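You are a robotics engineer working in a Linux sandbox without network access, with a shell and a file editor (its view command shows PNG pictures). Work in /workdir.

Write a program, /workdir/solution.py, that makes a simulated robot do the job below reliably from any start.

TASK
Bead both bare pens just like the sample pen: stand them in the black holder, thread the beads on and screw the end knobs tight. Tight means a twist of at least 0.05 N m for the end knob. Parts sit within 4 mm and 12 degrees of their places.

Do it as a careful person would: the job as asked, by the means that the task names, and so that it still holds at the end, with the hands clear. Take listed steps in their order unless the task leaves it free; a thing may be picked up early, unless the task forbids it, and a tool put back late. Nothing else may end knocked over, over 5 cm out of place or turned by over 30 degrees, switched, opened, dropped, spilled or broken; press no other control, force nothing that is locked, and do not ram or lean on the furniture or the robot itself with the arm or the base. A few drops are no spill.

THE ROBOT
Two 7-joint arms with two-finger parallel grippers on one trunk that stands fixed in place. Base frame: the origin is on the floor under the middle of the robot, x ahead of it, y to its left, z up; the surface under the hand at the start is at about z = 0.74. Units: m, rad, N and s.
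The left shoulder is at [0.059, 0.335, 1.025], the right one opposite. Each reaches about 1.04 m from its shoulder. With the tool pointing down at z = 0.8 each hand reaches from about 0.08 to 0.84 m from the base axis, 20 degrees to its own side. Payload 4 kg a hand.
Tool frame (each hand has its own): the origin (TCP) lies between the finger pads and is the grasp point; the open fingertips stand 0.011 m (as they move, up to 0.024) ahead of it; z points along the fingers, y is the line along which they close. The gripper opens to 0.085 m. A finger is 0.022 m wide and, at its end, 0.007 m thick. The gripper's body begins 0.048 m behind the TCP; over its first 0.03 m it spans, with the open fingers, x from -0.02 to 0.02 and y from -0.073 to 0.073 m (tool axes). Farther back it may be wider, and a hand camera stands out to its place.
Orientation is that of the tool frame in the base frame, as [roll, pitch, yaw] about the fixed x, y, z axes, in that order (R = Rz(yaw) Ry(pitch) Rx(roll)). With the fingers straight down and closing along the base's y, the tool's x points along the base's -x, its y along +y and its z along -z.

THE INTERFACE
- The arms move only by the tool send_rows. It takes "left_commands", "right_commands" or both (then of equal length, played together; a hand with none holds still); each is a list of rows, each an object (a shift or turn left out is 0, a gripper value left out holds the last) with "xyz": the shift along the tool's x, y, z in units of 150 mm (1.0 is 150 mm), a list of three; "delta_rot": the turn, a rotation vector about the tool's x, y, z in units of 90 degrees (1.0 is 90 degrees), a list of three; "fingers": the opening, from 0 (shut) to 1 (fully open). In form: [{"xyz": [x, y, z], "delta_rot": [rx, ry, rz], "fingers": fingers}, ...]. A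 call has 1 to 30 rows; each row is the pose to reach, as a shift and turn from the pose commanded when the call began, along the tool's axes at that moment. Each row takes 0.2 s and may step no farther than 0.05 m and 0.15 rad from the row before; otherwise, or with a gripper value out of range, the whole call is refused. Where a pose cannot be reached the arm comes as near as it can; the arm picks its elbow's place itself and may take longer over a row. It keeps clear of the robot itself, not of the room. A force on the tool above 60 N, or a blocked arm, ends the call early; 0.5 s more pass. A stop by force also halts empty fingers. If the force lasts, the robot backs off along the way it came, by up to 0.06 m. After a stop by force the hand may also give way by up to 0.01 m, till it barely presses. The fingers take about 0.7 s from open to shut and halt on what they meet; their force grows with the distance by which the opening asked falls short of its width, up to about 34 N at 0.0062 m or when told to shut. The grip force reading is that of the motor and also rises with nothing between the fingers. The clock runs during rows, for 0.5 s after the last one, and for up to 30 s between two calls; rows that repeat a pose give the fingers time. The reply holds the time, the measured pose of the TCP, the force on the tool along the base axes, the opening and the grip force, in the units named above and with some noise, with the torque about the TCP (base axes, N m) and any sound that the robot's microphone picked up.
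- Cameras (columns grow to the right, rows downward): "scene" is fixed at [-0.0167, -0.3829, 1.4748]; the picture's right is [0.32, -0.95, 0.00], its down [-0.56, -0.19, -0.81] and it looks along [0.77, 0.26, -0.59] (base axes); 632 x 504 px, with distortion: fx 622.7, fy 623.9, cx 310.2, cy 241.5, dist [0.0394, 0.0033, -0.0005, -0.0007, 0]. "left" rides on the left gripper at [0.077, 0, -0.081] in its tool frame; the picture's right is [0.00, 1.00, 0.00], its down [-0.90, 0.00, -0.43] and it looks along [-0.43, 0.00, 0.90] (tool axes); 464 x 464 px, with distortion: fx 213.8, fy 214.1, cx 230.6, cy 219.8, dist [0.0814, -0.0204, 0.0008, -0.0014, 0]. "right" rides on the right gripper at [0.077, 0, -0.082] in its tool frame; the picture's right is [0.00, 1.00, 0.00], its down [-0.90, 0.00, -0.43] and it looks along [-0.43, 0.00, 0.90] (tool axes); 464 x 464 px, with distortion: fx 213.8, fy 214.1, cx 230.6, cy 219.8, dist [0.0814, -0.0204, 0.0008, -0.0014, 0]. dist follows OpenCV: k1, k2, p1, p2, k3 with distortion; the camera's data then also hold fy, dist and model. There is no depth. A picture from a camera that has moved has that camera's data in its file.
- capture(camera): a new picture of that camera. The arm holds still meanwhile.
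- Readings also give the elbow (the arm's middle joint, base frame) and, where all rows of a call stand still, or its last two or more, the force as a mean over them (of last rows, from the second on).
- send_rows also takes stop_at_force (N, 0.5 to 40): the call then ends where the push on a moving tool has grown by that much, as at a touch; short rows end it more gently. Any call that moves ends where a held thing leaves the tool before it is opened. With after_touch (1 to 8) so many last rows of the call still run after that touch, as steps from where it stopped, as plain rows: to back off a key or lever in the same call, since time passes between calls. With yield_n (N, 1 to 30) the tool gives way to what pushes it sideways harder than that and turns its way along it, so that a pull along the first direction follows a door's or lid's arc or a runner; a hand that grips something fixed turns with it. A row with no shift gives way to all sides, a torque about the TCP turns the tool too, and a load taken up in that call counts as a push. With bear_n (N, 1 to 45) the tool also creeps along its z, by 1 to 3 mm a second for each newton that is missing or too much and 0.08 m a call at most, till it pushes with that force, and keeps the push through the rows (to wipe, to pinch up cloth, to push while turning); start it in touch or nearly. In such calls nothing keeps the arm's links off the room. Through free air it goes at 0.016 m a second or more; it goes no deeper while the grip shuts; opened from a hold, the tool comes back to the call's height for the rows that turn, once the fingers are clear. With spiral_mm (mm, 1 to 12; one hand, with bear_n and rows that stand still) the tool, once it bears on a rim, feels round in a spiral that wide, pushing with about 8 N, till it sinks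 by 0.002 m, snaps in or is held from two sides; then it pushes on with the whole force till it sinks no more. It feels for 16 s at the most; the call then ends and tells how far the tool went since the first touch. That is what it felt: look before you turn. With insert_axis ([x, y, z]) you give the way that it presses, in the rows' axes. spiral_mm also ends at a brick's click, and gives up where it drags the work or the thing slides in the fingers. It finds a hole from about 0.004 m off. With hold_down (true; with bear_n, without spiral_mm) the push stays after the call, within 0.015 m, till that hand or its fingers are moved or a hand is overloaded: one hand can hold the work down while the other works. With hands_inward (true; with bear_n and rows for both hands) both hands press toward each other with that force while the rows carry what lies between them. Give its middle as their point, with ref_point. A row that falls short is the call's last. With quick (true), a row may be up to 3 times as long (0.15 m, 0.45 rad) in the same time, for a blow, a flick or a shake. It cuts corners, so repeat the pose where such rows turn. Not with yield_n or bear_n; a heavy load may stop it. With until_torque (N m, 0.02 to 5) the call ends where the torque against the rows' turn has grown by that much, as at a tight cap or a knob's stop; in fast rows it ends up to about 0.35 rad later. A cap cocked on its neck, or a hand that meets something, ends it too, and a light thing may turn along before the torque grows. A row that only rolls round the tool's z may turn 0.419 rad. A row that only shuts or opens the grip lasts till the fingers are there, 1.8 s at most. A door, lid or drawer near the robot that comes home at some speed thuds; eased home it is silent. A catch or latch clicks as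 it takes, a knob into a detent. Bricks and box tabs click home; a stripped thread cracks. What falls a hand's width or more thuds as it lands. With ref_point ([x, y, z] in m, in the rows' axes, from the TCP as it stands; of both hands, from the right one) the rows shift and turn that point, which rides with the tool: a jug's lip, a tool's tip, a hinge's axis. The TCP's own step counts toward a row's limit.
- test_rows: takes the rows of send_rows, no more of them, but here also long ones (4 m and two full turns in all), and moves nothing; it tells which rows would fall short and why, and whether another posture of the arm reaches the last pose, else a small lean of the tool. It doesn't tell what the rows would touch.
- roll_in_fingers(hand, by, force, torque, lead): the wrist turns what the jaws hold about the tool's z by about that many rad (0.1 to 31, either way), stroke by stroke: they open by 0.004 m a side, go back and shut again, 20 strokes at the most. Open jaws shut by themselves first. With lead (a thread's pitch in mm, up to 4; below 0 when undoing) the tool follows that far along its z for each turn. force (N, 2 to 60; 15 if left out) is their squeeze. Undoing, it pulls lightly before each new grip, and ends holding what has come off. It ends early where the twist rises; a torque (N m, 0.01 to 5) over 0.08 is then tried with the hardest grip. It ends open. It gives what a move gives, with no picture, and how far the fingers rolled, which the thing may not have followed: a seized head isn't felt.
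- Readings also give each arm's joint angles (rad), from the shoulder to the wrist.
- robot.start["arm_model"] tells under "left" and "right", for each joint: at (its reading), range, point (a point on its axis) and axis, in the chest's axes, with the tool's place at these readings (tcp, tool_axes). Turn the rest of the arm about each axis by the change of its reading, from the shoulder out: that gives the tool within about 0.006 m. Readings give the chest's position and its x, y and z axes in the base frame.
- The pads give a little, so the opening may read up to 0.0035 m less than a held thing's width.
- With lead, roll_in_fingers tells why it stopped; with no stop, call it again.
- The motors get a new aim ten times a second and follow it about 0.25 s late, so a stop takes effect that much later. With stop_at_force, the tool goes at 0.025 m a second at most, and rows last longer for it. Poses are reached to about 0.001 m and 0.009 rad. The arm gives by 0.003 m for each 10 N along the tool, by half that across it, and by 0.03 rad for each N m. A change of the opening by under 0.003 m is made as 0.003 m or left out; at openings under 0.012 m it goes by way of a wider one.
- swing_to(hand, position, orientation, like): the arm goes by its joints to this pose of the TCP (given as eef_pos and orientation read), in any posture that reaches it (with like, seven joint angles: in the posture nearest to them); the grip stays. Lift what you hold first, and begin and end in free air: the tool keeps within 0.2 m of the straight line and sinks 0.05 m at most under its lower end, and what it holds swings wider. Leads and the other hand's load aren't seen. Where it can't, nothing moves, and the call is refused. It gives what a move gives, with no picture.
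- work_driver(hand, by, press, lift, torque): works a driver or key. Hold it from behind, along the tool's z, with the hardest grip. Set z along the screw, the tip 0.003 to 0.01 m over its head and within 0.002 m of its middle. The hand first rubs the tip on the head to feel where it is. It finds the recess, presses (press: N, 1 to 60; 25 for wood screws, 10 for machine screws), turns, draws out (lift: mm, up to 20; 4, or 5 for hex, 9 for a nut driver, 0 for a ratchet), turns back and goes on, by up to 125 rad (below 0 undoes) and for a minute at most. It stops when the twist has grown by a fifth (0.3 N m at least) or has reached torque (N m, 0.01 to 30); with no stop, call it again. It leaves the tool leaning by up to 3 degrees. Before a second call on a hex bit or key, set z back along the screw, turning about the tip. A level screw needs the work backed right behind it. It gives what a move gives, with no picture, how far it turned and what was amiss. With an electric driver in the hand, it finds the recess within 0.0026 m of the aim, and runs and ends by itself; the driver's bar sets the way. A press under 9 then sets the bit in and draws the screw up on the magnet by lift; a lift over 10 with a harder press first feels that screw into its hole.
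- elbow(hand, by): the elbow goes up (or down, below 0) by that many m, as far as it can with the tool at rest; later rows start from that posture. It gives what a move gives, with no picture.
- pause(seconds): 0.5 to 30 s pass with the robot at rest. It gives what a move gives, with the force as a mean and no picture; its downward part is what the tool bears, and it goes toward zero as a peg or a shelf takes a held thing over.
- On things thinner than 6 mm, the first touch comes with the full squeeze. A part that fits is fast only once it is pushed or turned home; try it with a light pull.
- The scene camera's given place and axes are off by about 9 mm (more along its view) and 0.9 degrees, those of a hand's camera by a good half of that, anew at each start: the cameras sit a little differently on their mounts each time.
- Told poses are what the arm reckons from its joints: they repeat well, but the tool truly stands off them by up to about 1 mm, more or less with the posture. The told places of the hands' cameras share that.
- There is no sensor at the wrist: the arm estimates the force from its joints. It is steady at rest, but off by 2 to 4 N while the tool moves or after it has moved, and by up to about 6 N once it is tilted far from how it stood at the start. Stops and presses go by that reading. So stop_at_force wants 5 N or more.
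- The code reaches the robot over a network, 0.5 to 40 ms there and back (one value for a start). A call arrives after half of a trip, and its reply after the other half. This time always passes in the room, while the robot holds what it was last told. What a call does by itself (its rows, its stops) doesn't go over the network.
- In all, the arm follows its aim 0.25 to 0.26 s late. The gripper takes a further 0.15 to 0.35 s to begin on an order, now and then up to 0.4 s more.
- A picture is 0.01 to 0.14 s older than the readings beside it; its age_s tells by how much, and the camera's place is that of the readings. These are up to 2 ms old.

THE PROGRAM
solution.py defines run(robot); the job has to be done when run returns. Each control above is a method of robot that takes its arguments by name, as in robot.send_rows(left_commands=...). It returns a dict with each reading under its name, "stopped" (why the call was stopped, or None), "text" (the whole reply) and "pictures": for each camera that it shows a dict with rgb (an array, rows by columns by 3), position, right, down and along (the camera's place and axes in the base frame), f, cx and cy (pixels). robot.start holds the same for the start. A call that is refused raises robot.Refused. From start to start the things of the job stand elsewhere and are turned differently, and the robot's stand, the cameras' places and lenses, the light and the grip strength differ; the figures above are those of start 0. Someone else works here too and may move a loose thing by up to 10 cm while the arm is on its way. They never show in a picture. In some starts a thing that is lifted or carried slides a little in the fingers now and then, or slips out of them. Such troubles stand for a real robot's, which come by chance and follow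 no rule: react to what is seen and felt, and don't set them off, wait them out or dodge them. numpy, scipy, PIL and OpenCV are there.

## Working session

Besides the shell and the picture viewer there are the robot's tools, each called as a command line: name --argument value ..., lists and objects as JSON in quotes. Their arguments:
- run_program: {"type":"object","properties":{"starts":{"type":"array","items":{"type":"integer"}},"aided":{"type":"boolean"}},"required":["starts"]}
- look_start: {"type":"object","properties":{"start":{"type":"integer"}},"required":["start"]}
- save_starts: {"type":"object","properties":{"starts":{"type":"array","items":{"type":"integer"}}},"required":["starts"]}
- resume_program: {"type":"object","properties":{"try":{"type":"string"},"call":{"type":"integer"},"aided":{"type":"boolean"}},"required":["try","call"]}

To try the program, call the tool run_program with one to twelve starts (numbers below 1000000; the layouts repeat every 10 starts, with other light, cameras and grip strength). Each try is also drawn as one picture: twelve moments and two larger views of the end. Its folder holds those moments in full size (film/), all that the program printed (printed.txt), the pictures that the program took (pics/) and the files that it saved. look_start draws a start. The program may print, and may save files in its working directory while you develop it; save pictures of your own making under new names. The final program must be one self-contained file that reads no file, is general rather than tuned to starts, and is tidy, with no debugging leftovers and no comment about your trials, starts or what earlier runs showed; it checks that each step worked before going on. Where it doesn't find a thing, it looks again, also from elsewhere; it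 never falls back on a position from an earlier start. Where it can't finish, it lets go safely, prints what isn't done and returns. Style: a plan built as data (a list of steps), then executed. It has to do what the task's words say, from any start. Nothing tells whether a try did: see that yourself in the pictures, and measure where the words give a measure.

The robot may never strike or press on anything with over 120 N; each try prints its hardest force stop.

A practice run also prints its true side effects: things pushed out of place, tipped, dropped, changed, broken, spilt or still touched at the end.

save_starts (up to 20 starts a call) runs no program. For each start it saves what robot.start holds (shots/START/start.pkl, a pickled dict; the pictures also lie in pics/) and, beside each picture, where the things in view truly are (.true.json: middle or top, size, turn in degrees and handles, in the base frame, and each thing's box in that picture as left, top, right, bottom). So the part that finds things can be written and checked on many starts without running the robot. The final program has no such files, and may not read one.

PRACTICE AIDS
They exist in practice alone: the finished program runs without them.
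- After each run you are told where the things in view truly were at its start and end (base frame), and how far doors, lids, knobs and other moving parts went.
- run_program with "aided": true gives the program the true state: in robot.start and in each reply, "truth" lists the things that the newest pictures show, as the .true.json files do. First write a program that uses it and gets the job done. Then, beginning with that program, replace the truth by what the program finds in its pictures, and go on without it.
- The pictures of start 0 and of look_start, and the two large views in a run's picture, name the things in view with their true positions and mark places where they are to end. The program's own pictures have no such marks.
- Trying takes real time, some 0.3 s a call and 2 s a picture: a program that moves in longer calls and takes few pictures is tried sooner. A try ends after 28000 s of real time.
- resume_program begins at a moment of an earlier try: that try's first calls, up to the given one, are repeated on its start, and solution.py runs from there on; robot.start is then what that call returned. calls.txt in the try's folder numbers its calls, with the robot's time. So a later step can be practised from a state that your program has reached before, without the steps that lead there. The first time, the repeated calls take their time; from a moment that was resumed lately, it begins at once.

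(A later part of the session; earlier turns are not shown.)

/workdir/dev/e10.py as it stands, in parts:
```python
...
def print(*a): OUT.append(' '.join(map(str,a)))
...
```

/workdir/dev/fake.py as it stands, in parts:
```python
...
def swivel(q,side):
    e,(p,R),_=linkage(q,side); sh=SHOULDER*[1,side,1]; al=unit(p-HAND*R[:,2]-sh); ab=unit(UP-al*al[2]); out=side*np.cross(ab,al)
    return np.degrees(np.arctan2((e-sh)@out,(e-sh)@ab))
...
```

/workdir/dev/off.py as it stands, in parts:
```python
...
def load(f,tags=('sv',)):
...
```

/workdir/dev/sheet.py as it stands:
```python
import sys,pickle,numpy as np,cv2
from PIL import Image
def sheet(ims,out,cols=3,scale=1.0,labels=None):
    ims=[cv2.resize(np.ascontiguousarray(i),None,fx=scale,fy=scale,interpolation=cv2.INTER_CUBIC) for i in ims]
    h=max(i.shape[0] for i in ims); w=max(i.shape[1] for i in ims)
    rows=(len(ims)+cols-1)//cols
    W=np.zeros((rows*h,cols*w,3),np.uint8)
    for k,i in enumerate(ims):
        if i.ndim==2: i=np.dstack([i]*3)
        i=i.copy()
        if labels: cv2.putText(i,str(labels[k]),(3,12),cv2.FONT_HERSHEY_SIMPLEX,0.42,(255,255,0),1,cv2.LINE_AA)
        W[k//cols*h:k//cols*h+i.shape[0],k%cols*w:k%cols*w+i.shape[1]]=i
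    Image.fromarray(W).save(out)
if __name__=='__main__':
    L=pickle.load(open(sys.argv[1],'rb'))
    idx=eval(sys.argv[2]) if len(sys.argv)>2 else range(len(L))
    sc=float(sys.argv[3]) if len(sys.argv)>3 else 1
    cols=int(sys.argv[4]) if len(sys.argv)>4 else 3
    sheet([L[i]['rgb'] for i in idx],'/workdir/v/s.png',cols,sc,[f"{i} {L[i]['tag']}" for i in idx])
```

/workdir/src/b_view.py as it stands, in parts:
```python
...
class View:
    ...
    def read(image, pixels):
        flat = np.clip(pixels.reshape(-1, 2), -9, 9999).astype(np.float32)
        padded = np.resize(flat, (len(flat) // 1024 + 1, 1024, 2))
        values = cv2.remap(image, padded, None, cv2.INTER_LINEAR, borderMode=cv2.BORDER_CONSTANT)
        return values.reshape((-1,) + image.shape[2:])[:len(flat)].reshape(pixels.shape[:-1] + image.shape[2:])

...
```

```bash
cd /workdir && cat src/c_find.py
```

```text
# ---------------------------------------------------------------- finding things

# Tints are (log red / green, log blue / green) after the white balance.
TINTS = {PURPLE: (0.53, 0.77), TEAL: (-0.92, 0.04), PEARL: (0.0, -0.04), GOLD: (0.17, -0.68), SILVER: (-0.02, 0.0)}
BARREL_TINT = (0.28, 0.13)
SIGHT_RANGE = 0.33


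@dataclass
class Part:
    kind: Kind
    centre: np.ndarray
    score: float
    axis: np.ndarray = None

    @property
    def floor(self):
        return min(self.centre[2] - self.kind.height / 2, PLATE_Z)


@dataclass
class PenPose:
    tip: np.ndarray
    axis: np.ndarray

    def point(self, distance):
        return self.tip + np.asarray(distance)[..., None] * self.axis


def floor_plan(board, cell):
    """A grid over the work area: its cells in the board's frame and in the base frame."""
    local = np.stack(np.meshgrid(np.arange(-0.26, 0.28, cell), np.arange(-0.5, 0.5, cell), [0.0], indexing="ij"), -1)[:, :, 0]
    return local, board.to_base(local)


def ground(board, point):
    local = board.to_local(point)
    if any(inside(local, plate) for plate in DARK_PLATES):
        return PLATE_Z
    return BOARD_Z if inside(local, BOARD) else TABLE_Z


def consensus(views, points, measure, doubt=0.5):
    """Mean of measure(view, points) over the views that see each point; few views count for less."""
    total, count = 0.0, np.zeros(len(points))
    for view in views:
        seen = view.sees(points) & (length(points - view.position) < SIGHT_RANGE)
        if seen.any():
            values = measure(view, points[seen])
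            spread = np.zeros((len(points),) + values.shape[1:])
            spread[seen] = values
            total, count = total + spread, count + seen
    if not count.any():
        return count
    return (total.T / (count + doubt)).T


def roundness(views, centres, radius, normal=None, count=24):
    """How well an outline of this radius shows all the way round each centre."""
    edges = consensus(views, centres, lambda view, c: view.edge(*view.ring(c, radius, normal, count)))
    return np.sort(edges, 1)[:, :count * 5 // 8].mean(1) if edges.ndim == 2 else edges


def peak_in_space(score, start, reach, heights):
    """The best point near start among several heights."""
    found = [climb(score, at_height(start, z), reach, reach / 2, rounds=2) for z in heights]
    return max(found, key=lambda f: f[1])


def face(view, centre, radius):
    """Points over the side of a round thing that faces the camera."""
    return np.vstack([view.ring(centre, share * radius, count=16)[0] for share in (0.25, 0.5, 0.72)])


def tint_of(views, centre, radius):
    tints = [np.median(view.tint(face(view, centre, radius)), 0) for view in views if view.sees(centre)]
    return np.median(tints, 0) if tints else np.full(2, np.inf)


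def sparkle(views, centre):
    """How busy a thing's face is: next to nothing for a pearl."""
    levels = [np.percentile(view.roughness(face(view, centre, PEARL.radius)), 30) for view in views if view.sees(centre)]
    return float(np.median(levels))


def find_round_things(views, board):
    """(centre, roundness) of everything of about a bead's size, the roundest first."""
    local, cells = floor_plan(board, 2 * MM)
    on_plate = [np.any([inside(local, plate, margin) for plate in DARK_PLATES], 0) for margin in (0, 4 * MM)]
    levels = [(TABLE_Z, ~inside(local, BOARD)), (BOARD_Z, inside(local, BOARD, 6 * MM) & ~on_plate[0]), (PLATE_Z, on_plate[1])]
    scores = np.zeros((len(levels),) + local.shape[:2])
    for score, (z, region) in zip(scores, levels):
        score[region] = roundness(views, cells[region] + (z + 8 * MM) * UP, 8.2 * MM, count=16)
    best = scores.max(0)
    things = []
    for i, j in np.argwhere((best == ndimage.maximum_filter(best, 7)) & (best > 0.05)):
        heights = levels[np.argmax(scores[:, i, j])][0] + np.array([4, 8, 12]) * MM
        points = (cells[i, j] + square_grid(2 * MM, MM)[:, None] + heights[:, None] * UP).reshape(-1, 3)
        values = np.maximum(roundness(views, points, KNOB.radius), roundness(views, points, PEARL.radius))
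        things.append((points[np.argmax(values)], float(values.max())))
    return sorted(things, key=lambda thing: -thing[1])


def bare_pegs(views, board):
    """The pegs that show their own pale top in most views."""
    sightings = [index for view in views for index, _ in sight_pegs(view, board, 3 * MM)]
    return [peg for index, peg in enumerate(peg_tops(board)) if sightings.count(index) >= 2]


def find_sockets(views, board):
    """The middles of the two socket mouths, or None: first the dark plate, then the rims."""
    cell = 3 * MM
    local, cells = floor_plan(board, cell)
    points = (cells + (BOARD_Z + HOLDER_PLATE) * UP).reshape(-1, 3)
    dark = consensus(views, points, lambda view, p: view.darkness(p), 0.1).reshape(local.shape[:2])
    dark[np.any([inside(local, plate, 4 * MM) for plate in DARK_PLATES], 0) | (local[..., 0] < BOARD[0] - 0.04)] = 0
    window = square_grid(30 * cell, cell).reshape(61, 61, 3)
    outline = (-HOLDER_HALF[0], HOLDER_HALF[0], -HOLDER_HALF[1], HOLDER_HALF[1])
    best = (0.45, None, None)
    for yaw in range(0, 180, 3):
        plate, rim = (inside(window @ turn("z", yaw), outline, margin) for margin in (0, 0.012))
        fit = cv2.filter2D(dark, -1, plate / plate.sum() - 0.7 * (rim & ~plate) / (rim & ~plate).sum())
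        if fit.max() > best[0]:
            best = (fit.max(), cells.reshape(-1, 3)[np.argmax(fit)], board.yaw + yaw)
    if best[1] is None:
        return None
    heights = BOARD_Z + SOCKET_HEIGHT + np.arange(-10, 9, 2) * MM
    mouths = [peak_in_space(lambda c: socket_fit(views, c), best[1] + side * SOCKET_OFFSET * heading(best[2]), 8 * MM, heights)
              for side in (-1, 1)]
    sockets = np.array([mouth for mouth, _ in mouths])
    apart = length(sockets[0] - sockets[1])
    return sockets if min(fit for _, fit in mouths) > 0.08 and abs(apart - 2 * SOCKET_OFFSET) < 5 * MM else None


def socket_fit(views, mouths):
    def rims(view, centres):
        return (view.edge(*view.ring(centres, SOCKET_RADIUS, UP)) + view.edge(*view.ring(centres, SOCKET_BORE, UP))).mean(1) / 2
    return consensus(views, mouths, rims)


def shaft_edges(view, points, axis, radius):
    """How clearly both sides of a round shaft show at points on its axis."""
    side = radius * unit(np.cross(axis, points - view.position))
    return (view.edge(points + side, axis) + view.edge(points - side, axis)) / 2


def pinkness(view, points):
    return np.exp(-(length(view.tint(points) - BARREL_TINT) / 0.17) ** 4) * (1 - view.darkness(points))


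def pen_fit(views, pen):
    barrel = pen.point(np.linspace(PEN_CONE + 2 * MM, PEN_BARREL - 2 * MM, 20))
    ends = pen.point(np.r_[PEN_CONE + np.array([1, 3, -1, -3]) * MM, PEN_BARREL + np.array([-1, -3, 1, 3]) * MM])
    rod = pen.point(np.linspace(PEN_COLLAR + 5 * MM, PEN_LENGTH - 5 * MM, 12))
    return (consensus(views, barrel, lambda v, p: shaft_edges(v, p, pen.axis, PEN_RADIUS)).mean()
            + consensus(views, barrel, pinkness).mean() / 2
            + consensus(views, ends, pinkness) @ np.tile([1, 1, -1, -1], 2) / 8
            + consensus(views, rod, lambda v, p: shaft_edges(v, p, pen.axis, ROD_RADIUS)).mean())


def held_pen_fit(view, pen):
    """How well the rod, its end, the collar and the barrel's end show where a pen in the fingers would have them."""
    rod = pen.point(np.linspace(PEN_COLLAR + 6 * MM, PEN_LENGTH - 6 * MM, 16))
    end = pen.point(PEN_LENGTH + np.array([-11, -8, -6, -4, -3, -1, 0, 2, 4, 7]) * MM)
    near = unit(np.cross(pen.axis, np.cross(view.position - pen.tip, pen.axis)))
    red = view.tint(pen.point(PEN_CONE + np.array([9, 6, 3, -3, -6, -9]) * MM) + PEN_RADIUS * near)[:, 0]
    return (shaft_edges(view, rod, pen.axis, ROD_RADIUS).mean()
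            + shaft_edges(view, end, pen.axis, ROD_RADIUS) @ np.repeat([1, -1], 5) / 5
            + view.edge(*view.ring(pen.point(PEN_COLLAR), PEN_RADIUS, pen.axis)).mean()
            + np.clip(red / BARREL_TINT[0], 0, 1) @ np.repeat([1, -1], 3) / 4)


def refit_pen(fit, pen, sideways, starts):
    """The pen near this one with the best fit, and that fit.

    Each start holds a shift along the pen, a shift and a turn sideways and, where those are free
    too, a shift and a turn the third way, in mm and degrees.
    """
    middle, third = pen.point(0.05), np.cross(pen.axis, sideways)

    def moved(x):
        x = np.r_[x, 0, 0]
        axis = unit(pen.axis + np.radians(x[2]) * sideways + np.radians(x[4]) * third)
        return PenPose(middle + (x[0] * pen.axis + x[1] * sideways + x[3] * third) * MM - 0.05 * axis, axis)

    def refined(x):
        for spread in (3, 1):
            x = optimize.minimize(lambda x: -fit(moved(x)), x, method="Nelder-Mead", options={
                "initial_simplex": x + spread * np.eye(len(x) + 1, len(x)), "xatol": 0.1, "fatol": 1e-3}).x
        return moved(x)

    best = max(map(refined, sorted(map(np.array, starts), key=lambda x: -fit(moved(x)))[:6]), key=fit)
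    return best, fit(best)


def refit_lying_pen(views, pen, in_height=True):
    return refit_pen(lambda p: pen_fit(views, p), pen, unit(np.cross(UP, pen.axis)), [np.zeros(5 if in_height else 3)])


def refit_held_pen(view, pen):
    starts = itertools.product(range(-12, 7, 2), (-1.2, 0, 1.2), [0], range(-4, 5, 2), range(-15, 16, 3))
    return refit_pen(lambda p: held_pen_fit(view, p), pen, view.pose[1][:, 1], starts)


def find_lying_pens(views, board):
    cell = 2 * MM
    _, cells = floor_plan(board, cell)
    window = square_grid(22 * cell, cell).reshape(45, 45, 3)
    half = (PEN_BARREL - PEN_CONE) / 2
    best, guess = np.zeros(cells.shape[:2]), np.zeros(cells.shape[:2] + (2,))
    for z in (TABLE_Z + PEN_RADIUS, BOARD_Z + PEN_RADIUS, PIN_Z, CRADLE_Z - 2 * MM):
        pink = consensus(views, (cells + z * UP).reshape(-1, 3), pinkness).reshape(best.shape)
        for yaw in range(0, 180, 5):
            bar = inside(window @ turn("z", yaw), (-half, half, -4.5 * MM, 4.5 * MM))
            fit = cv2.filter2D(pink, -1, bar / bar.sum())
            guess[fit > best], best = (z, yaw), np.maximum(best, fit)
    pens = []
    for i, j in np.argwhere((best == ndimage.maximum_filter(best, 11)) & (best > 0.35)):
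        middle, yaw = at_height(cells[i, j], guess[i, j, 0]), board.yaw + guess[i, j, 1]
        ways = [PenPose(middle - (PEN_CONE + half) * axis, axis) for axis in (heading(yaw), -heading(yaw))]
        nearest = sorted((view for view in views if view.sees(middle)), key=lambda view: length(view.position - middle))[:4]
        pen, fit = max((refit_lying_pen(nearest, way) for way in ways), key=lambda f: f[1])
        if fit > 0.7 and all(length(pen.point(0.045) - other.point(0.045)) > 0.011 for other in pens):
            pens.append(pen)
    return pens


def off_colour(view, kind, centres):
    """How far the flank of an upright part on a pen is from the tint of its kind, for each centre."""
    around = kind.radius * heading(bearing(view.position - centres[0]) + np.linspace(-35, 35, 7))
    flank = (around[:, None] + np.array([[-1], [0], [1]]) * kind.height / 6 * UP).reshape(-1, 3)
    return length(np.median(view.tint(centres[:, None] + flank), 1) - TINTS.get(kind, TINTS[SILVER]))


def read_order(views, collar):
    """The beads and spacers of an upright pen from its collar up: the order whose colours fit best."""
    def misfit(view, order):
        aside = heading(bearing(view.position - collar) + 90)
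        collars = collar + np.array([a * aside + b * UP for a, b, _ in square_grid(3 * MM, 1.5 * MM)])
        tops = np.cumsum([kind.height for kind in order])
        return sum(off_colour(view, kind, collars + (top - kind.height / 2) * UP) for kind, top in zip(order, tops)).min()

    orders = [[a, s, b, t, c] for a, b, c in itertools.permutations(BEADS) for s, t in itertools.permutations(SPACERS)]
    misfits = [np.mean([misfit(view, order) for view in views]) for order in orders]
    best, second = np.sort(misfits)[:2]
    note("order", float(best), float(second))
    if not best < 0.7 * second:
        raise Trouble("the beads on the pen cannot be told apart")
    return orders[np.argmin(misfits)]


def circles(view, centres, radii):
    """How clearly level circles of these radii show round each centre."""
    return np.mean([view.edge(*view.ring(centres, radius, UP), faint=0.02).mean(1) for radius in radii], 0)


def outline_fit(view, kind, centres):
    return view.edge(*view.ring(centres, kind.radius, count=32)).mean(1)


def spokes(view, centres):
    """How clearly the facets of a knob's top run outward from each centre."""
    rings = [view.ring(centres + np.sqrt(KNOB.radius ** 2 - r ** 2) * UP, r, UP, 48) for r in np.array([2.5, 4, 5.5]) * MM]
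    return np.mean([view.edge(points, np.cross(tangents, UP)).mean(1) for points, tangents in rings], 0)


def finger_midline(view):
    """How far along the tool's y the middle between the two pads shows from where it should."""
    ticks = np.arange(-30, 31) * 0.1 * MM
    outward, along = view.width / 2 + np.arange(36)[:, None] * 0.25 * MM, np.linspace(0, 0.018, 7)
    profiles = []
    for side in (1, -1):
        points = np.stack(np.broadcast_arrays(PAD_HALF, ticks[:, None, None] + side * outward, along), -1)
        profile = view.lightness(points @ view.pose[1].T + view.pose[0]).mean(2)
        profiles.append(unit(profile - profile.mean(1, keepdims=True)))
    return ticks[np.argmax((profiles[0] * profiles[1]).sum(1))]


def upright_fit(view, kind, centres):
    """How well an upright part shows at each centre to a camera that stands over it."""
    if kind is KNOB:
        return outline_fit(view, kind, centres) + spokes(view, centres)
    half = kind.height / 2 * UP
    return (outline_fit(view, kind, centres) + circles(view, centres - half, [HOLE_RADIUS]) / 2
            + circles(view, centres + half, HOLE_RADIUS + np.linspace(0, 2.1, 4) * MM))


def hole_contrast(view, mouths, axes):
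    """How much darker a hole's mouth is than the rim round it."""
    axes = axes[..., None, :]
    inner = view.lightness(view.ring(mouths, 1.1 * MM, axes, 6)[0]).mean(-1)
    rim = view.lightness(view.ring(mouths, 3.9 * MM, axes, 12)[0])
    return np.percentile(rim, 35, axis=-1) - inner


def directions(step, lowest=-90):
    """Unit vectors about step degrees apart, from straight up to this elevation."""
    rings = [(e, np.arange(0, 360, step / max(np.cos(np.radians(e)), step / 360))) for e in np.arange(90, lowest - 1, -step)]
    return np.vstack([slanting(azimuths, e) for e, azimuths in rings])


def hole_axis(views, kind, centres, lowest=0, step=4):
    """The way a bead's or spacer's hole runs, and how clearly it shows; centres has one for each view."""
    axes = directions(step, lowest)
    total, weight = np.zeros(len(axes)), np.zeros(len(axes))
    for view, centre in zip(views, centres):
        facing = axes @ unit(view.position - centre)
        share = np.clip((np.abs(facing) - 0.3) / 0.3, 0, 1)
        total += share * hole_contrast(view, centre + np.sign(facing)[:, None] * axes * (kind.height / 2 - 0.4 * MM), axes)
        weight += share
    fit = total / (weight + 0.5)
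    return axes[np.argmax(fit)], float(fit.max())


def rod_fit(views, tips, socket, free):
    """How well a rod with this much of it bare shows below each of these tips."""
    axes = unit(tips - socket + SOCKET_DEPTH / 2 * UP)[:, None]
    points = tips[:, None] - axes * np.linspace(1.5 * MM, min(0.65 * free, 0.03), 12)[:, None]
    return np.mean([shaft_edges(view, points, axes, ROD_RADIUS).mean(1) for view in views], 0)


def pattern_likeness(before, after, centre):
    """From 0 to 1: how alike the pattern of a rhinestone bead is in two views from one place."""
    pixel = tuple(map(float, after.pixel(centre)))
    size = 2 * round(5.5 * MM * after.focal[0] / length(centre - after.position)) + 1
    area, patch = (cv2.getRectSubPix(view.grey - cv2.GaussianBlur(view.grey, (0, 0), 3), (size + slack,) * 2, pixel)
                   for view, slack in ((before, 10), (after, 0)))
    return float(cv2.matchTemplate(area, patch, cv2.TM_CCOEFF_NORMED).max())


def facet_fit(view, centre, axes):
    """How well the edges on a knob's ball run along and round each of these axes."""
    normals = directions(5)
    normals = normals[normals @ unit(view.position - centre) > 0.5]
    points = centre + 7.6 * MM * normals
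    slopes = sum(way * (view.lightness(points + 0.3 * MM * way) - view.lightness(points - 0.3 * MM * way))[:, None]
                 for way in across(normals))
    strength = length(slopes) ** 2 / (length(slopes) ** 2 + 0.06 ** 2)
    angles = np.arctan2(axes @ slopes.T, axes @ np.cross(normals, slopes).T)
    return np.cos(4 * angles) @ strength / (strength.sum() + 10)


def foot_fit(view, centre, axis):
    """How clearly a knob's foot stands out from its ball, if its top points along axis."""
    points, tangents = view.ring(centre - np.array([[7.5], [8.2], [8.9]]) * MM * axis, 5.8 * MM, axis)
    outside = length(np.cross(points - centre, unit(centre - view.position))) > 8.6 * MM
    return (view.edge(points, tangents) * outside).mean(1).max()


def part_axis(views, part):
    """The way a part's hole runs; for a knob, the way from its foot to its top."""
    if part.kind is not KNOB:
        centres = [climb(lambda c: roundness([view], c, part.kind.radius), part.centre, 3 * MM, 0.75 * MM)[0] for view in views]
        return hole_axis(views, part.kind, centres)[0]
    axes = directions(4, 0)
    axis = axes[np.argmax(sum(facet_fit(view, part.centre, axes) for view in views))]
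    if axis[2] > 0.8:
        return UP
    return max((axis, -axis), key=lambda way: sum(foot_fit(view, part.centre, way) for view in views))


class Sighting:
    """What some views show of one round thing."""

    def __init__(self, views, board, centre, score):
        self.views, self.centre, self.score = views, centre, score
        self.tint, self.sparkle = tint_of(views, centre, KNOB.radius), sparkle(views, centre)
        self.darkness = np.median([view.darkness(face(view, centre, KNOB.radius)).mean() for view in views])
        on_peg = length((peg_tops(board) - centre)[:, :2]).min() < 3.5 * MM
        self.floors = {PEG_Z} if on_peg else {ground(board, centre + offset) for offset in square_grid(7 * MM, 7 * MM)}
        self.fits = {kind: self.place(kind)[1] for kind in (PEARL, KNOB, SILVER)}

    def place(self, kind):
        """The middle that it has as a part of this kind, on the floor that fits best, and that fit."""
        heights = [floor + kind.height / 2 for floor in self.floors]
        return peak_in_space(lambda c: roundness(self.views, c, max(kind.radius, KNOB.radius)), self.centre, 2 * MM, heights)

    def likeness(self, kind):
        if kind not in self.fits:
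            return self.score * (length(self.tint - TINTS[kind]) < 0.3) * (self.score > 0.15)
        if length(self.tint - TINTS[SILVER]) > 0.14 or self.darkness > 0.45:
            return 0
        fit = self.fits[kind] * (self.fits[kind] / max(self.fits.values())) ** 3
        if kind is SILVER:
            return fit * (fit > 0.2) * min(self.sparkle / 0.07, 1)
        if kind is PEARL:
            return fit * np.clip(-self.tint[1] / 0.04, 0.3, 1) * (1 - self.darkness) ** 4
        return fit * min(self.sparkle / 0.04, 1) * (1 - self.darkness) * np.exp(-(length(self.tint - TINTS[SILVER]) / 0.09) ** 2)


def sort_parts(views, board, wanted, false_alarms, sockets, pens):
    """The loose parts: as many of each kind as are wanted, the likeliest first, and whatever else is in the way."""
    bare = bare_pegs(views, board)
    taken = [post(peg, 3.5 * MM, 1) for peg in bare] + [post(socket, 0.02, 1) for socket in (() if sockets is None else sockets)]
    taken += [Frame(pen.tip, bearing(pen.axis)).prism((0, PEN_LENGTH, -7 * MM, 7 * MM), 1) for pen in pens]
    taken += [board.prism(SAMPLE_STAND, 1)] + [board.prism(cradle, 1) for cradle in CRADLES]
    things = []
    for centre, score in find_round_things(views, board):
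        near = [view for view in views if view.sees(centre) and length(view.position - centre) < SIGHT_RANGE]
        if near and clearance(centre[None], taken) > 0:
            things.append(Sighting(near, board, centre, score))
    parts = []
    for kind, count in wanted.items():
        hopeful = [thing for thing in things if thing.likeness(kind) > 0.03
                   and not any(kind is other and length((thing.centre - spot)[:2]) < 6 * MM for other, spot in false_alarms)]
        for thing in sorted(hopeful, key=lambda thing: -thing.likeness(kind))[:count]:
            things.remove(thing)
            parts.append(Part(kind, thing.place(kind)[0], thing.likeness(kind)))
    parts += [Part(OTHER, thing.centre, thing.score) for thing in things if thing.score > 0.22]
    known = bare + [part.centre for part in parts]
    return parts + [Part(OTHER, peg + 8 * MM * UP, 0) for peg in peg_tops(board)
                    if all(length((peg - other)[:2]) > 5 * MM for other in known)]


def is_there(view, board, kind, centre):
    """Whether a close view bears out that a part of this kind lies at centre."""
    if any(length((peg - centre)[:2]) < 7 * MM and fit_peg(view, peg) is not None for peg in peg_tops(board)):
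        return False
    if kind is not GOLD and length(tint_of([view], centre, kind.radius) - TINTS.get(kind, TINTS[SILVER])) > 0.35:
        return False
    return outline_fit(view, kind, centre[None])[0] > 0.24


def sits_on_pen(views, kind, centre):
    """Whether a part of this kind shows round a pen's rod at about this place."""
    heights = centre[2] + np.array([-1.5, 0, 1.5]) * MM
    centre, fit = peak_in_space(lambda c: roundness(views, c, max(kind.radius, KNOB.radius)), centre, 3 * MM, heights)
    off = min(off_colour(view, kind, centre[None])[0] for view in views)
    note("sits", kind.name, fit, float(off))
    return fit > 0.115 and off < 0.5
```

```bash
cd /workdir && cat dev/off.py dev/sub.py src/z_dev.py build.sh && sed -n 1,110p src/b_view.py
```

```text
import sys,pickle,glob,time,json
sys.path.insert(0,'/workdir/dev')
from sheet import sheet
for f in sorted(glob.glob('/workdir/src/[a-y]_*.py')): exec(compile(open(f).read(),f,'exec'))
np.set_printoptions(precision=3,suppress=True,linewidth=170)
def mk(p,mount=np.zeros(6)):
    s=p['state']; h=p['cam']
    v=View(p,(np.array(s[h+'_eef_pos']),Rotation.from_euler('xyz',s[h+'_orientation']).as_matrix()),s[h+'_width'],mount,np.zeros(2)); v.pic=p; return v
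LOGS=['/workdir/runs/015_start0/log.pkl']+[f'/workdir/runs/016_start{i}/log.pkl' for i in (1,2,3,4,7,8)]
def load(f,tags=('sv',)):
    C=pickle.load(open('/workdir/dev/cals.pkl','rb')); L=pickle.load(open(f,'rb')); o,yaw,m=C[f]; b=Frame(o,yaw); V=[]
    for k,h in enumerate(('left','right')):
        W=[mk(p,m[k]) for p in L if p['cam']==h and p['tag'].startswith('sv')]; w=white_balance(W,b)
        W=[mk(p,m[k]) for p in L if p['cam']==h and p['tag'].startswith(tags)]
        for v in W: v.white=w
        V+=W
    seen={}
    for p in L:
        for x in p['state'].get('truth',[]): seen[(x['name'],)+tuple(np.round(x['centre'],2))]=x
    return b,V,list(seen.values())
def crop(v,c,half=0.016,n=130):
    d=unit(c-v.position); u=unit(np.cross(d,[1,0,0.0])); w=np.cross(d,u); t=np.linspace(-half,half,n)
    uv=v.pixel(c+t[None,:,None]*u+t[:,None,None]*w).astype(np.float32)
    return cv2.remap(v.rgb.astype(np.uint8),uv[...,0],uv[...,1],cv2.INTER_CUBIC)
def rd(run):
    L=pickle.load(open(f'/workdir/runs/{run}/log.pkl','rb'))
    for p in L: p['rgb']=cv2.imdecode(p['png'],1)
    return L
def vw(p):
    v=mk(p,p['mount']); v.white=p['white']; return v
def survey_of(run):
    """calibrated survey views, board, truth for a new-format log"""
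    L=rd(run); S=[p for p in L if 'get_bearings' in p['tag']]
    V=[[mk(p) for p in S if p['cam']==h] for h in ('left','right')]
    b,fit=find_board([V[0][0],V[1][0]]); b,m=calibrate(V,b)
    for g in V:
        w=white_balance(g,b)
        for v in g: v.white=w
    seen={}
    for p in S:
        for x in p['state'].get('truth',[]): seen[(x['name'],)+tuple(np.round(x['centre'],2))]=x
    return b,V[0][1:]+V[1][1:],list(seen.values())
def note(*a): print('   note',*a)
KINDS={k.name:k for k in BEADS+SPACERS+[KNOB,OTHER]}
def job_at(p):
    """a Job in the state of a log entry, on a robot that cannot move"""
    class R: start=p['state']; Refused=KeyError
    j=Job(R); j.board=Frame(*p['board']); j.sockets=p['sockets']; j.parts=[Part(KINDS[n],c,1) for n,c in p['parts']]
    j.order=[PURPLE,SILVER,PEARL,GOLD,TEAL]
    for pen,s,l in zip(j.pens,p['stacks'],p['leans']): pen.stack=[KINDS[k] for k in s]; pen.lean=l; pen.standing=bool(np.any(l))
    for a in j.arms: a.wall=j.board.origin[1]+WALL_ROOM
    return j
def sub(f,a,b):
    f='/workdir/src/'+f; s=open(f).read(); assert s.count(a)==1,(f,a,s.count(a)); open(f,'w').write(s.replace(a,b))
def between(f,a,b,new):
    p='/workdir/src/'+f; s=open(p).read(); assert s.count(a)==1,(a,s.count(a)); i=s.index(a); j=s.index(b,i) if b else len(s); open(p,'w').write(s[:i]+new+s[j:])

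# ================= development only =================
import pickle, sys, time, traceback
np.set_printoptions(precision=2, suppress=True, linewidth=200)
_N, _L, _J, _C = [], [], [], []
def note(*a):
    t = _J[0].link.readings["clock"] if _J else 0
    if a[0] == "TROUBLE": a = a[:2] + ("/".join(l.split(" in ")[-1] for l in a[2].split("\n") if l.startswith("  File")),)
    _N.append(f"{t:6.1f} #{len(_L)} " + " ".join(f"{x:.3g}" if isinstance(x, float) else str(x) for x in a))
_init, _look = Job.__init__, Arm.look
def _init2(self, robot):
    _init(self, robot); _J.append(self)
Job.__init__ = _init2
def _look2(self):
    v = _look(self); j = _J[0]; f = sys._getframe(1); names = []
    while f and f.f_code.co_name != "carry_out":
        if not f.f_code.co_name.startswith("<"): names.append(f.f_code.co_name)
        f = f.f_back
    r = self.link.readings; pic = {k: x for k, x in r["pictures"][self.name].items() if k != "rgb"}
    _L.append(dict(pic, cam=self.name, tag="/".join(names[::-1]), png=cv2.imencode(".png", r["pictures"][self.name]["rgb"])[1],
                   state={k: x for k, x in r.items() if k not in ("pictures", "text", "arm_model")}, mount=self.mount, white=self.white,
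                   board=None if j.board is None else (j.board.origin, j.board.yaw), sockets=None if j.sockets is None else j.sockets.copy(),
                   stacks=[[k.name for k in p.stack] for p in j.pens], leans=[p.lean for p in j.pens],
                   parts=[(p.kind.name, p.centre) for p in j.parts]))
    v.index = len(_L) - 1
    if self.put_back is not None and r.get("truth"):
        p, ax = self.pose; t = min(r["truth"], key=lambda t: length(np.array(t["centre"]) - p))
        _L[-1]["held"] = (t["name"], (np.array(t["centre"]) - p) @ ax / MM, t["tilt"])
    return v
Arm.look = _look2
_stock = Job.take_stock
def _stock2(self, views):
    _stock(self, views)
    note("stock", [(p.kind.name[:6], round(float(p.score), 2), *np.round(p.centre, 3).tolist()) for p in self.parts], len(self.lying_pens), None if self.sockets is None else np.round(self.sockets, 3).tolist())
Job.take_stock = _stock2
_call = Link.call
def _call2(self, control, **k):
    r = _call(self, control, **k)
    _C.append((control, k, {a: x for a, x in r.items() if a not in ("pictures", "arm_model", "truth")}))
    if "heard" in r["text"]: note("HEARD", [l for l in r["text"].split("\n") if "heard" in l])
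    if r["stopped"] and "as much as was asked" not in r["stopped"]: note("STOPPED", r["stopped"])
    return r
Link.call = _call2
_run = run
def run(robot):
    t0 = time.time()
    try: _run(robot)
    except Exception: note(traceback.format_exc()); print(traceback.format_exc()[-300:])
    open("notes.txt", "w").write("\n".join(_N) + "\n"); pickle.dump(_L, open("log.pkl", "wb")); pickle.dump((_J[0].link.robot.start, _C), open("calls.pkl", "wb"))
    print("real", round(time.time() - t0))
#!/bin/sh
# ./build.sh [extra dev files]   |   ./build.sh final
cd /workdir
if [ "$1" = final ]; then cat src/[a-y]_*.py | grep -v '^ *note(' > solution.py; else cat src/[a-z]_*.py "$@" > solution.py; fi
python3 -c "import ast;ast.parse(open('solution.py').read())" && wc -l solution.py

# ---------------------------------------------------------------- pictures

class View:
    """A picture from a hand camera, with its lens and its place corrected by mount."""

    def __init__(self, picture, pose, width, mount, white):
        self.rgb = picture["rgb"].astype(np.float32)
        self.grey = np.log(self.rgb.mean(2) + 12)
        self.pose, self.width = pose, width
        self.focal = np.array([picture["f"], picture.get("fy", picture["f"])])
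        self.middle = np.array([picture["cx"], picture["cy"]])
        self.lens = picture.get("dist", np.zeros(5))
        u, _, vt = np.linalg.svd(np.array([picture["right"], picture["down"], picture["along"]]).T)
        self.told = np.array(picture["position"], float), u @ vt
        self.remount(mount)
        self.free = self.free_pixels()
        self.tensor = self.edge_tensor()
        self.white, self.light = white, np.percentile(self.grey[self.free > 0], 85)

    def remount(self, mount):
        position, axes = self.told
        self.position, self.axes = position + axes @ mount[:3], axes @ rotation(mount[3:])

    def free_pixels(self):
        """1 where the picture shows the room, 0 where it shows this hand."""
        free = np.ones(self.grey.shape, np.uint8)
        blend = np.linspace(0, 1, 6)[:, None, None]
        for solid in hand_solids(self.width)[:7]:
            points = (blend * solid[:4] + (1 - blend) * solid[4:]) @ self.pose[1].T + self.pose[0]
            hull = cv2.convexHull(np.clip(self.pixel(points.reshape(-1, 3)), -2000, 2000).astype(np.int32))
            cv2.fillConvexPoly(free, hull, 0)
        free[[0, -1]] = free[:, [0, -1]] = 0
        return cv2.erode(free, np.ones((9, 9), np.uint8)).astype(np.float32)

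    def edge_tensor(self):
        r, g, b = cv2.split(np.log(cv2.GaussianBlur(self.rgb, (0, 0), 0.6) + 12))
        channels = cv2.merge([(r + g + b) / 3, 1.6 * (r - g), 0.8 * (r + g - 2 * b)])
        dx = cv2.Sobel(channels, cv2.CV_32F, 1, 0, scale=1 / 8)
        dy = cv2.Sobel(channels, cv2.CV_32F, 0, 1, scale=1 / 8)
        return cv2.merge([(dx * dx).sum(2), (dx * dy).sum(2), (dy * dy).sum(2)])

    def pixel(self, points):
        local = (np.asarray(points, float) - self.position) @ self.axes
        depth = np.maximum(local[..., 2], 0.01)
        x, y = local[..., 0] / depth, local[..., 1] / depth
        k1, k2, p1, p2, k3 = self.lens
        r2 = np.minimum(x * x + y * y, 3.0)
        gain = 1 + r2 * (k1 + r2 * (k2 + r2 * k3))
        bent = [x * gain + 2 * p1 * x * y + p2 * (r2 + 2 * x * x), y * gain + p1 * (r2 + 2 * y * y) + 2 * p2 * x * y]
        return np.stack(bent, -1) * self.focal + self.middle

    @staticmethod
    def read(image, pixels):
        flat = np.clip(pixels.reshape(-1, 2), -9, 9999).astype(np.float32)
        padded = np.resize(flat, (len(flat) // 1024 + 1, 1024, 2))
        values = cv2.remap(image, padded, None, cv2.INTER_LINEAR, borderMode=cv2.BORDER_CONSTANT)
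        return values.reshape((-1,) + image.shape[2:])[:len(flat)].reshape(pixels.shape[:-1] + image.shape[2:])

    def colour(self, points):
        return self.read(self.rgb, self.pixel(points))

    def lightness(self, points):
        return self.read(self.grey, self.pixel(points))

    def tint(self, points):
        r, g, b = np.moveaxis(np.log(self.colour(points) + 12), -1, 0)
        return np.stack([r - g, b - g], -1) - self.white

    def darkness(self, points):
        """From 0 to 1: how much darker than the light parts of the picture."""
        return np.clip((self.light - self.lightness(points) - 0.45) / 0.35, 0, 1)

    def roughness(self, points):
        tensor = self.read(self.tensor, self.pixel(points))
        return np.sqrt(tensor[..., 0] + tensor[..., 2])

    def sees(self, points):
        return self.read(self.free, self.pixel(points)) > 0.99

    def edge(self, points, tangents, faint=0.04):
        """From 0 to 1: how clearly an edge runs through each point along its tangent."""
        pixels = self.pixel(points)
        tx, ty = np.moveaxis(unit(self.pixel(points + 0.2 * MM * tangents) - pixels), -1, 0)
        xx, xy, yy = np.moveaxis(self.read(self.tensor, pixels), -1, 0)
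        along = np.sqrt(np.maximum(xx * tx * tx + 2 * xy * tx * ty + yy * ty * ty, 0))
        normal = np.sqrt(np.maximum(xx + yy - along * along, 0))
        return np.maximum(normal - 1.5 * along, 0) / (normal + faint)

    def ring(self, centres, radius, normal=None, count=24):
        """Points and tangents of circles; without a normal, the outlines of balls."""
        centres = np.asarray(centres, float)[..., None, :]
        u, v = across(centres - self.position if normal is None else normal)
        c, s, _ = heading(np.arange(count) * 360 / count).T[..., None]
        return centres + radius * (c * u + s * v), c * v - s * u


# ---------------------------------------------------------------- finding the board, calibrating

def find_board(views):
    """The board's frame from the pattern of its dark plates, and how well that pattern fits."""
    cell = 4 * MM
    cells = np.stack(np.meshgrid(np.arange(0.35, 1.1, cell), np.arange(-0.6, 0.6, cell), [PLATE_Z], indexing="ij"), -1)[:, :, 0]
    seen = np.array([view.sees(cells) for view in views])
    shades = np.array([view.lightness(cells) for view in views])
    shades -= np.array([np.median(s[m]) for s, m in zip(shades, seen)])[:, None, None]
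    plan = ((shades * seen).sum(0) / np.maximum(seen.sum(0), 1)).astype(np.float32)
    ticks = np.arange(-72, 73) * cell
    window = np.stack(np.meshgrid(ticks[20:-20], ticks, [0.0], indexing="ij"), -1)[:, :, 0]
    best = (-1.0, None)
```

```bash
cd /workdir && cat > dev/t35.py <<'E'
exec(open('/workdir/dev/fake.py').read().split("import io,contextlib")[0])
from collections import defaultdict
D=defaultdict(list)
for s in range(10):
    L=pickle.load(open(f'/workdir/runs/025_start{s}/log.pkl','rb'))
    for p in L:
        h=p['cam']; side=1 if h=='left' else -1; q=np.degrees(p['state'][h+'_joint angles'])
        t=p['tag'].split('/'); D['/'.join(t[-3:-1])].append([q[4]*side,q[5],q[6]*side,swivel(q,side)])
for k,v in D.items():
    v=np.array(v); print(f'{k:40s}',len(v),*[np.round(np.percentile(v[:,i],[0,10,50,90,100])).astype(int) for i in (0,1,3)])
E
python3 dev/t35.py
```

```text
call                                     33 [-103  -42    6   38   60] [-51 -44  77  85  90] [-43  10  22  49  78]
call/get_bearings                        180 [-56 -36  -7  15  22] [-14   6  42  80  91] [-23 -17  -1  20  47]
read_sample/look_round                   24 [-19  -9  15  45  69] [-48 -46 -42 -25 -20] [-34 -28  -3  12  19]
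examine_holder/look_round                42 [-65 -51   9  24  31] [ 7 11 21 32 61] [-18  -8   7  25  31]
call/stand_pen                           54 [-85 -23   8  31  45] [-62 -55 -33  71  88] [-43 -17   9  57  92]
stand_pen/sight_socket                   18 [-90 -25  -1  16  20] [-77 -68 -58  27  62] [-38 -24  11  66  92]
call/pen_stands                          18 [-48 -44 -18  12  17] [22 28 35 43 48] [ 3  9 23 37 44]
pen_stands/look_at_pen                   36 [-56 -50 -21  13  17] [ 2  6 17 28 39] [ 4  9 20 34 42]
thread/fetch                             89 [-126  -43  -10   22   50] [-30 -21  -9  36  96] [-47  -6  11  28  58]
call/thread                              154 [-61 -39 -12  18  47] [20 26 35 47 54] [-51 -25  15  35  48]
thread/bring_over_rod                    231 [-75 -42 -12  20  54] [-1  9 19 33 51] [-51 -20  14  28  45]
call/carries                             89 [-60 -43 -12  17  45] [21 28 37 49 55] [-50 -16  15  35  57]
carries/look_at_pen                      178 [-86 -49 -14  20  53] [-12   4  14  32  45] [-45 -17  14  28  50]
examine/look_round                       103 [-120  -51   -7   66  152] [-112  -46   52   82   96] [-87 -35   3  39  71]
put_on_knob/fetch                        13 [-60 -51  -6  25  36] [-24 -23 -13  25 101] [-30 -15   4  36  41]
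call/put_on_knob                         52 [-59 -50 -10  23  32] [20 26 35 49 50] [-14   2  14  49  58]
put_on_knob/bring_over_rod               78 [-67 -57 -11  26  34] [ 1  9 22 33 46] [-8  0 17 42 54]
call/screw_tight                         476 [-105  -74    7   44   61] [-47 -43 -36  40  49] [-10  12  27  70  78]
inspect/look_round                       38 [-72 -53   8  25  68] [-62 -60 -52 -12  22] [-1  0  6 39 67]
recover/survey                           73 [-115  -71    2   85  117] [-98 -80  30  52  61] [-99 -83  10  24  28]
fetch/rehandle                           5 [-61 -53 -33   5   8] [ 48  51  86  96 100] [-43 -40   7  12  14]
examine_holder/survey                    48 [-103  -51  -18   17   27] [-28  10  29  50  58] [-33 -13   6  20  27]
find/survey                              14 [-113  -54  -21   -5   -2] [-26 -11  42  53  55] [-29 -26 -11  20  21]
```

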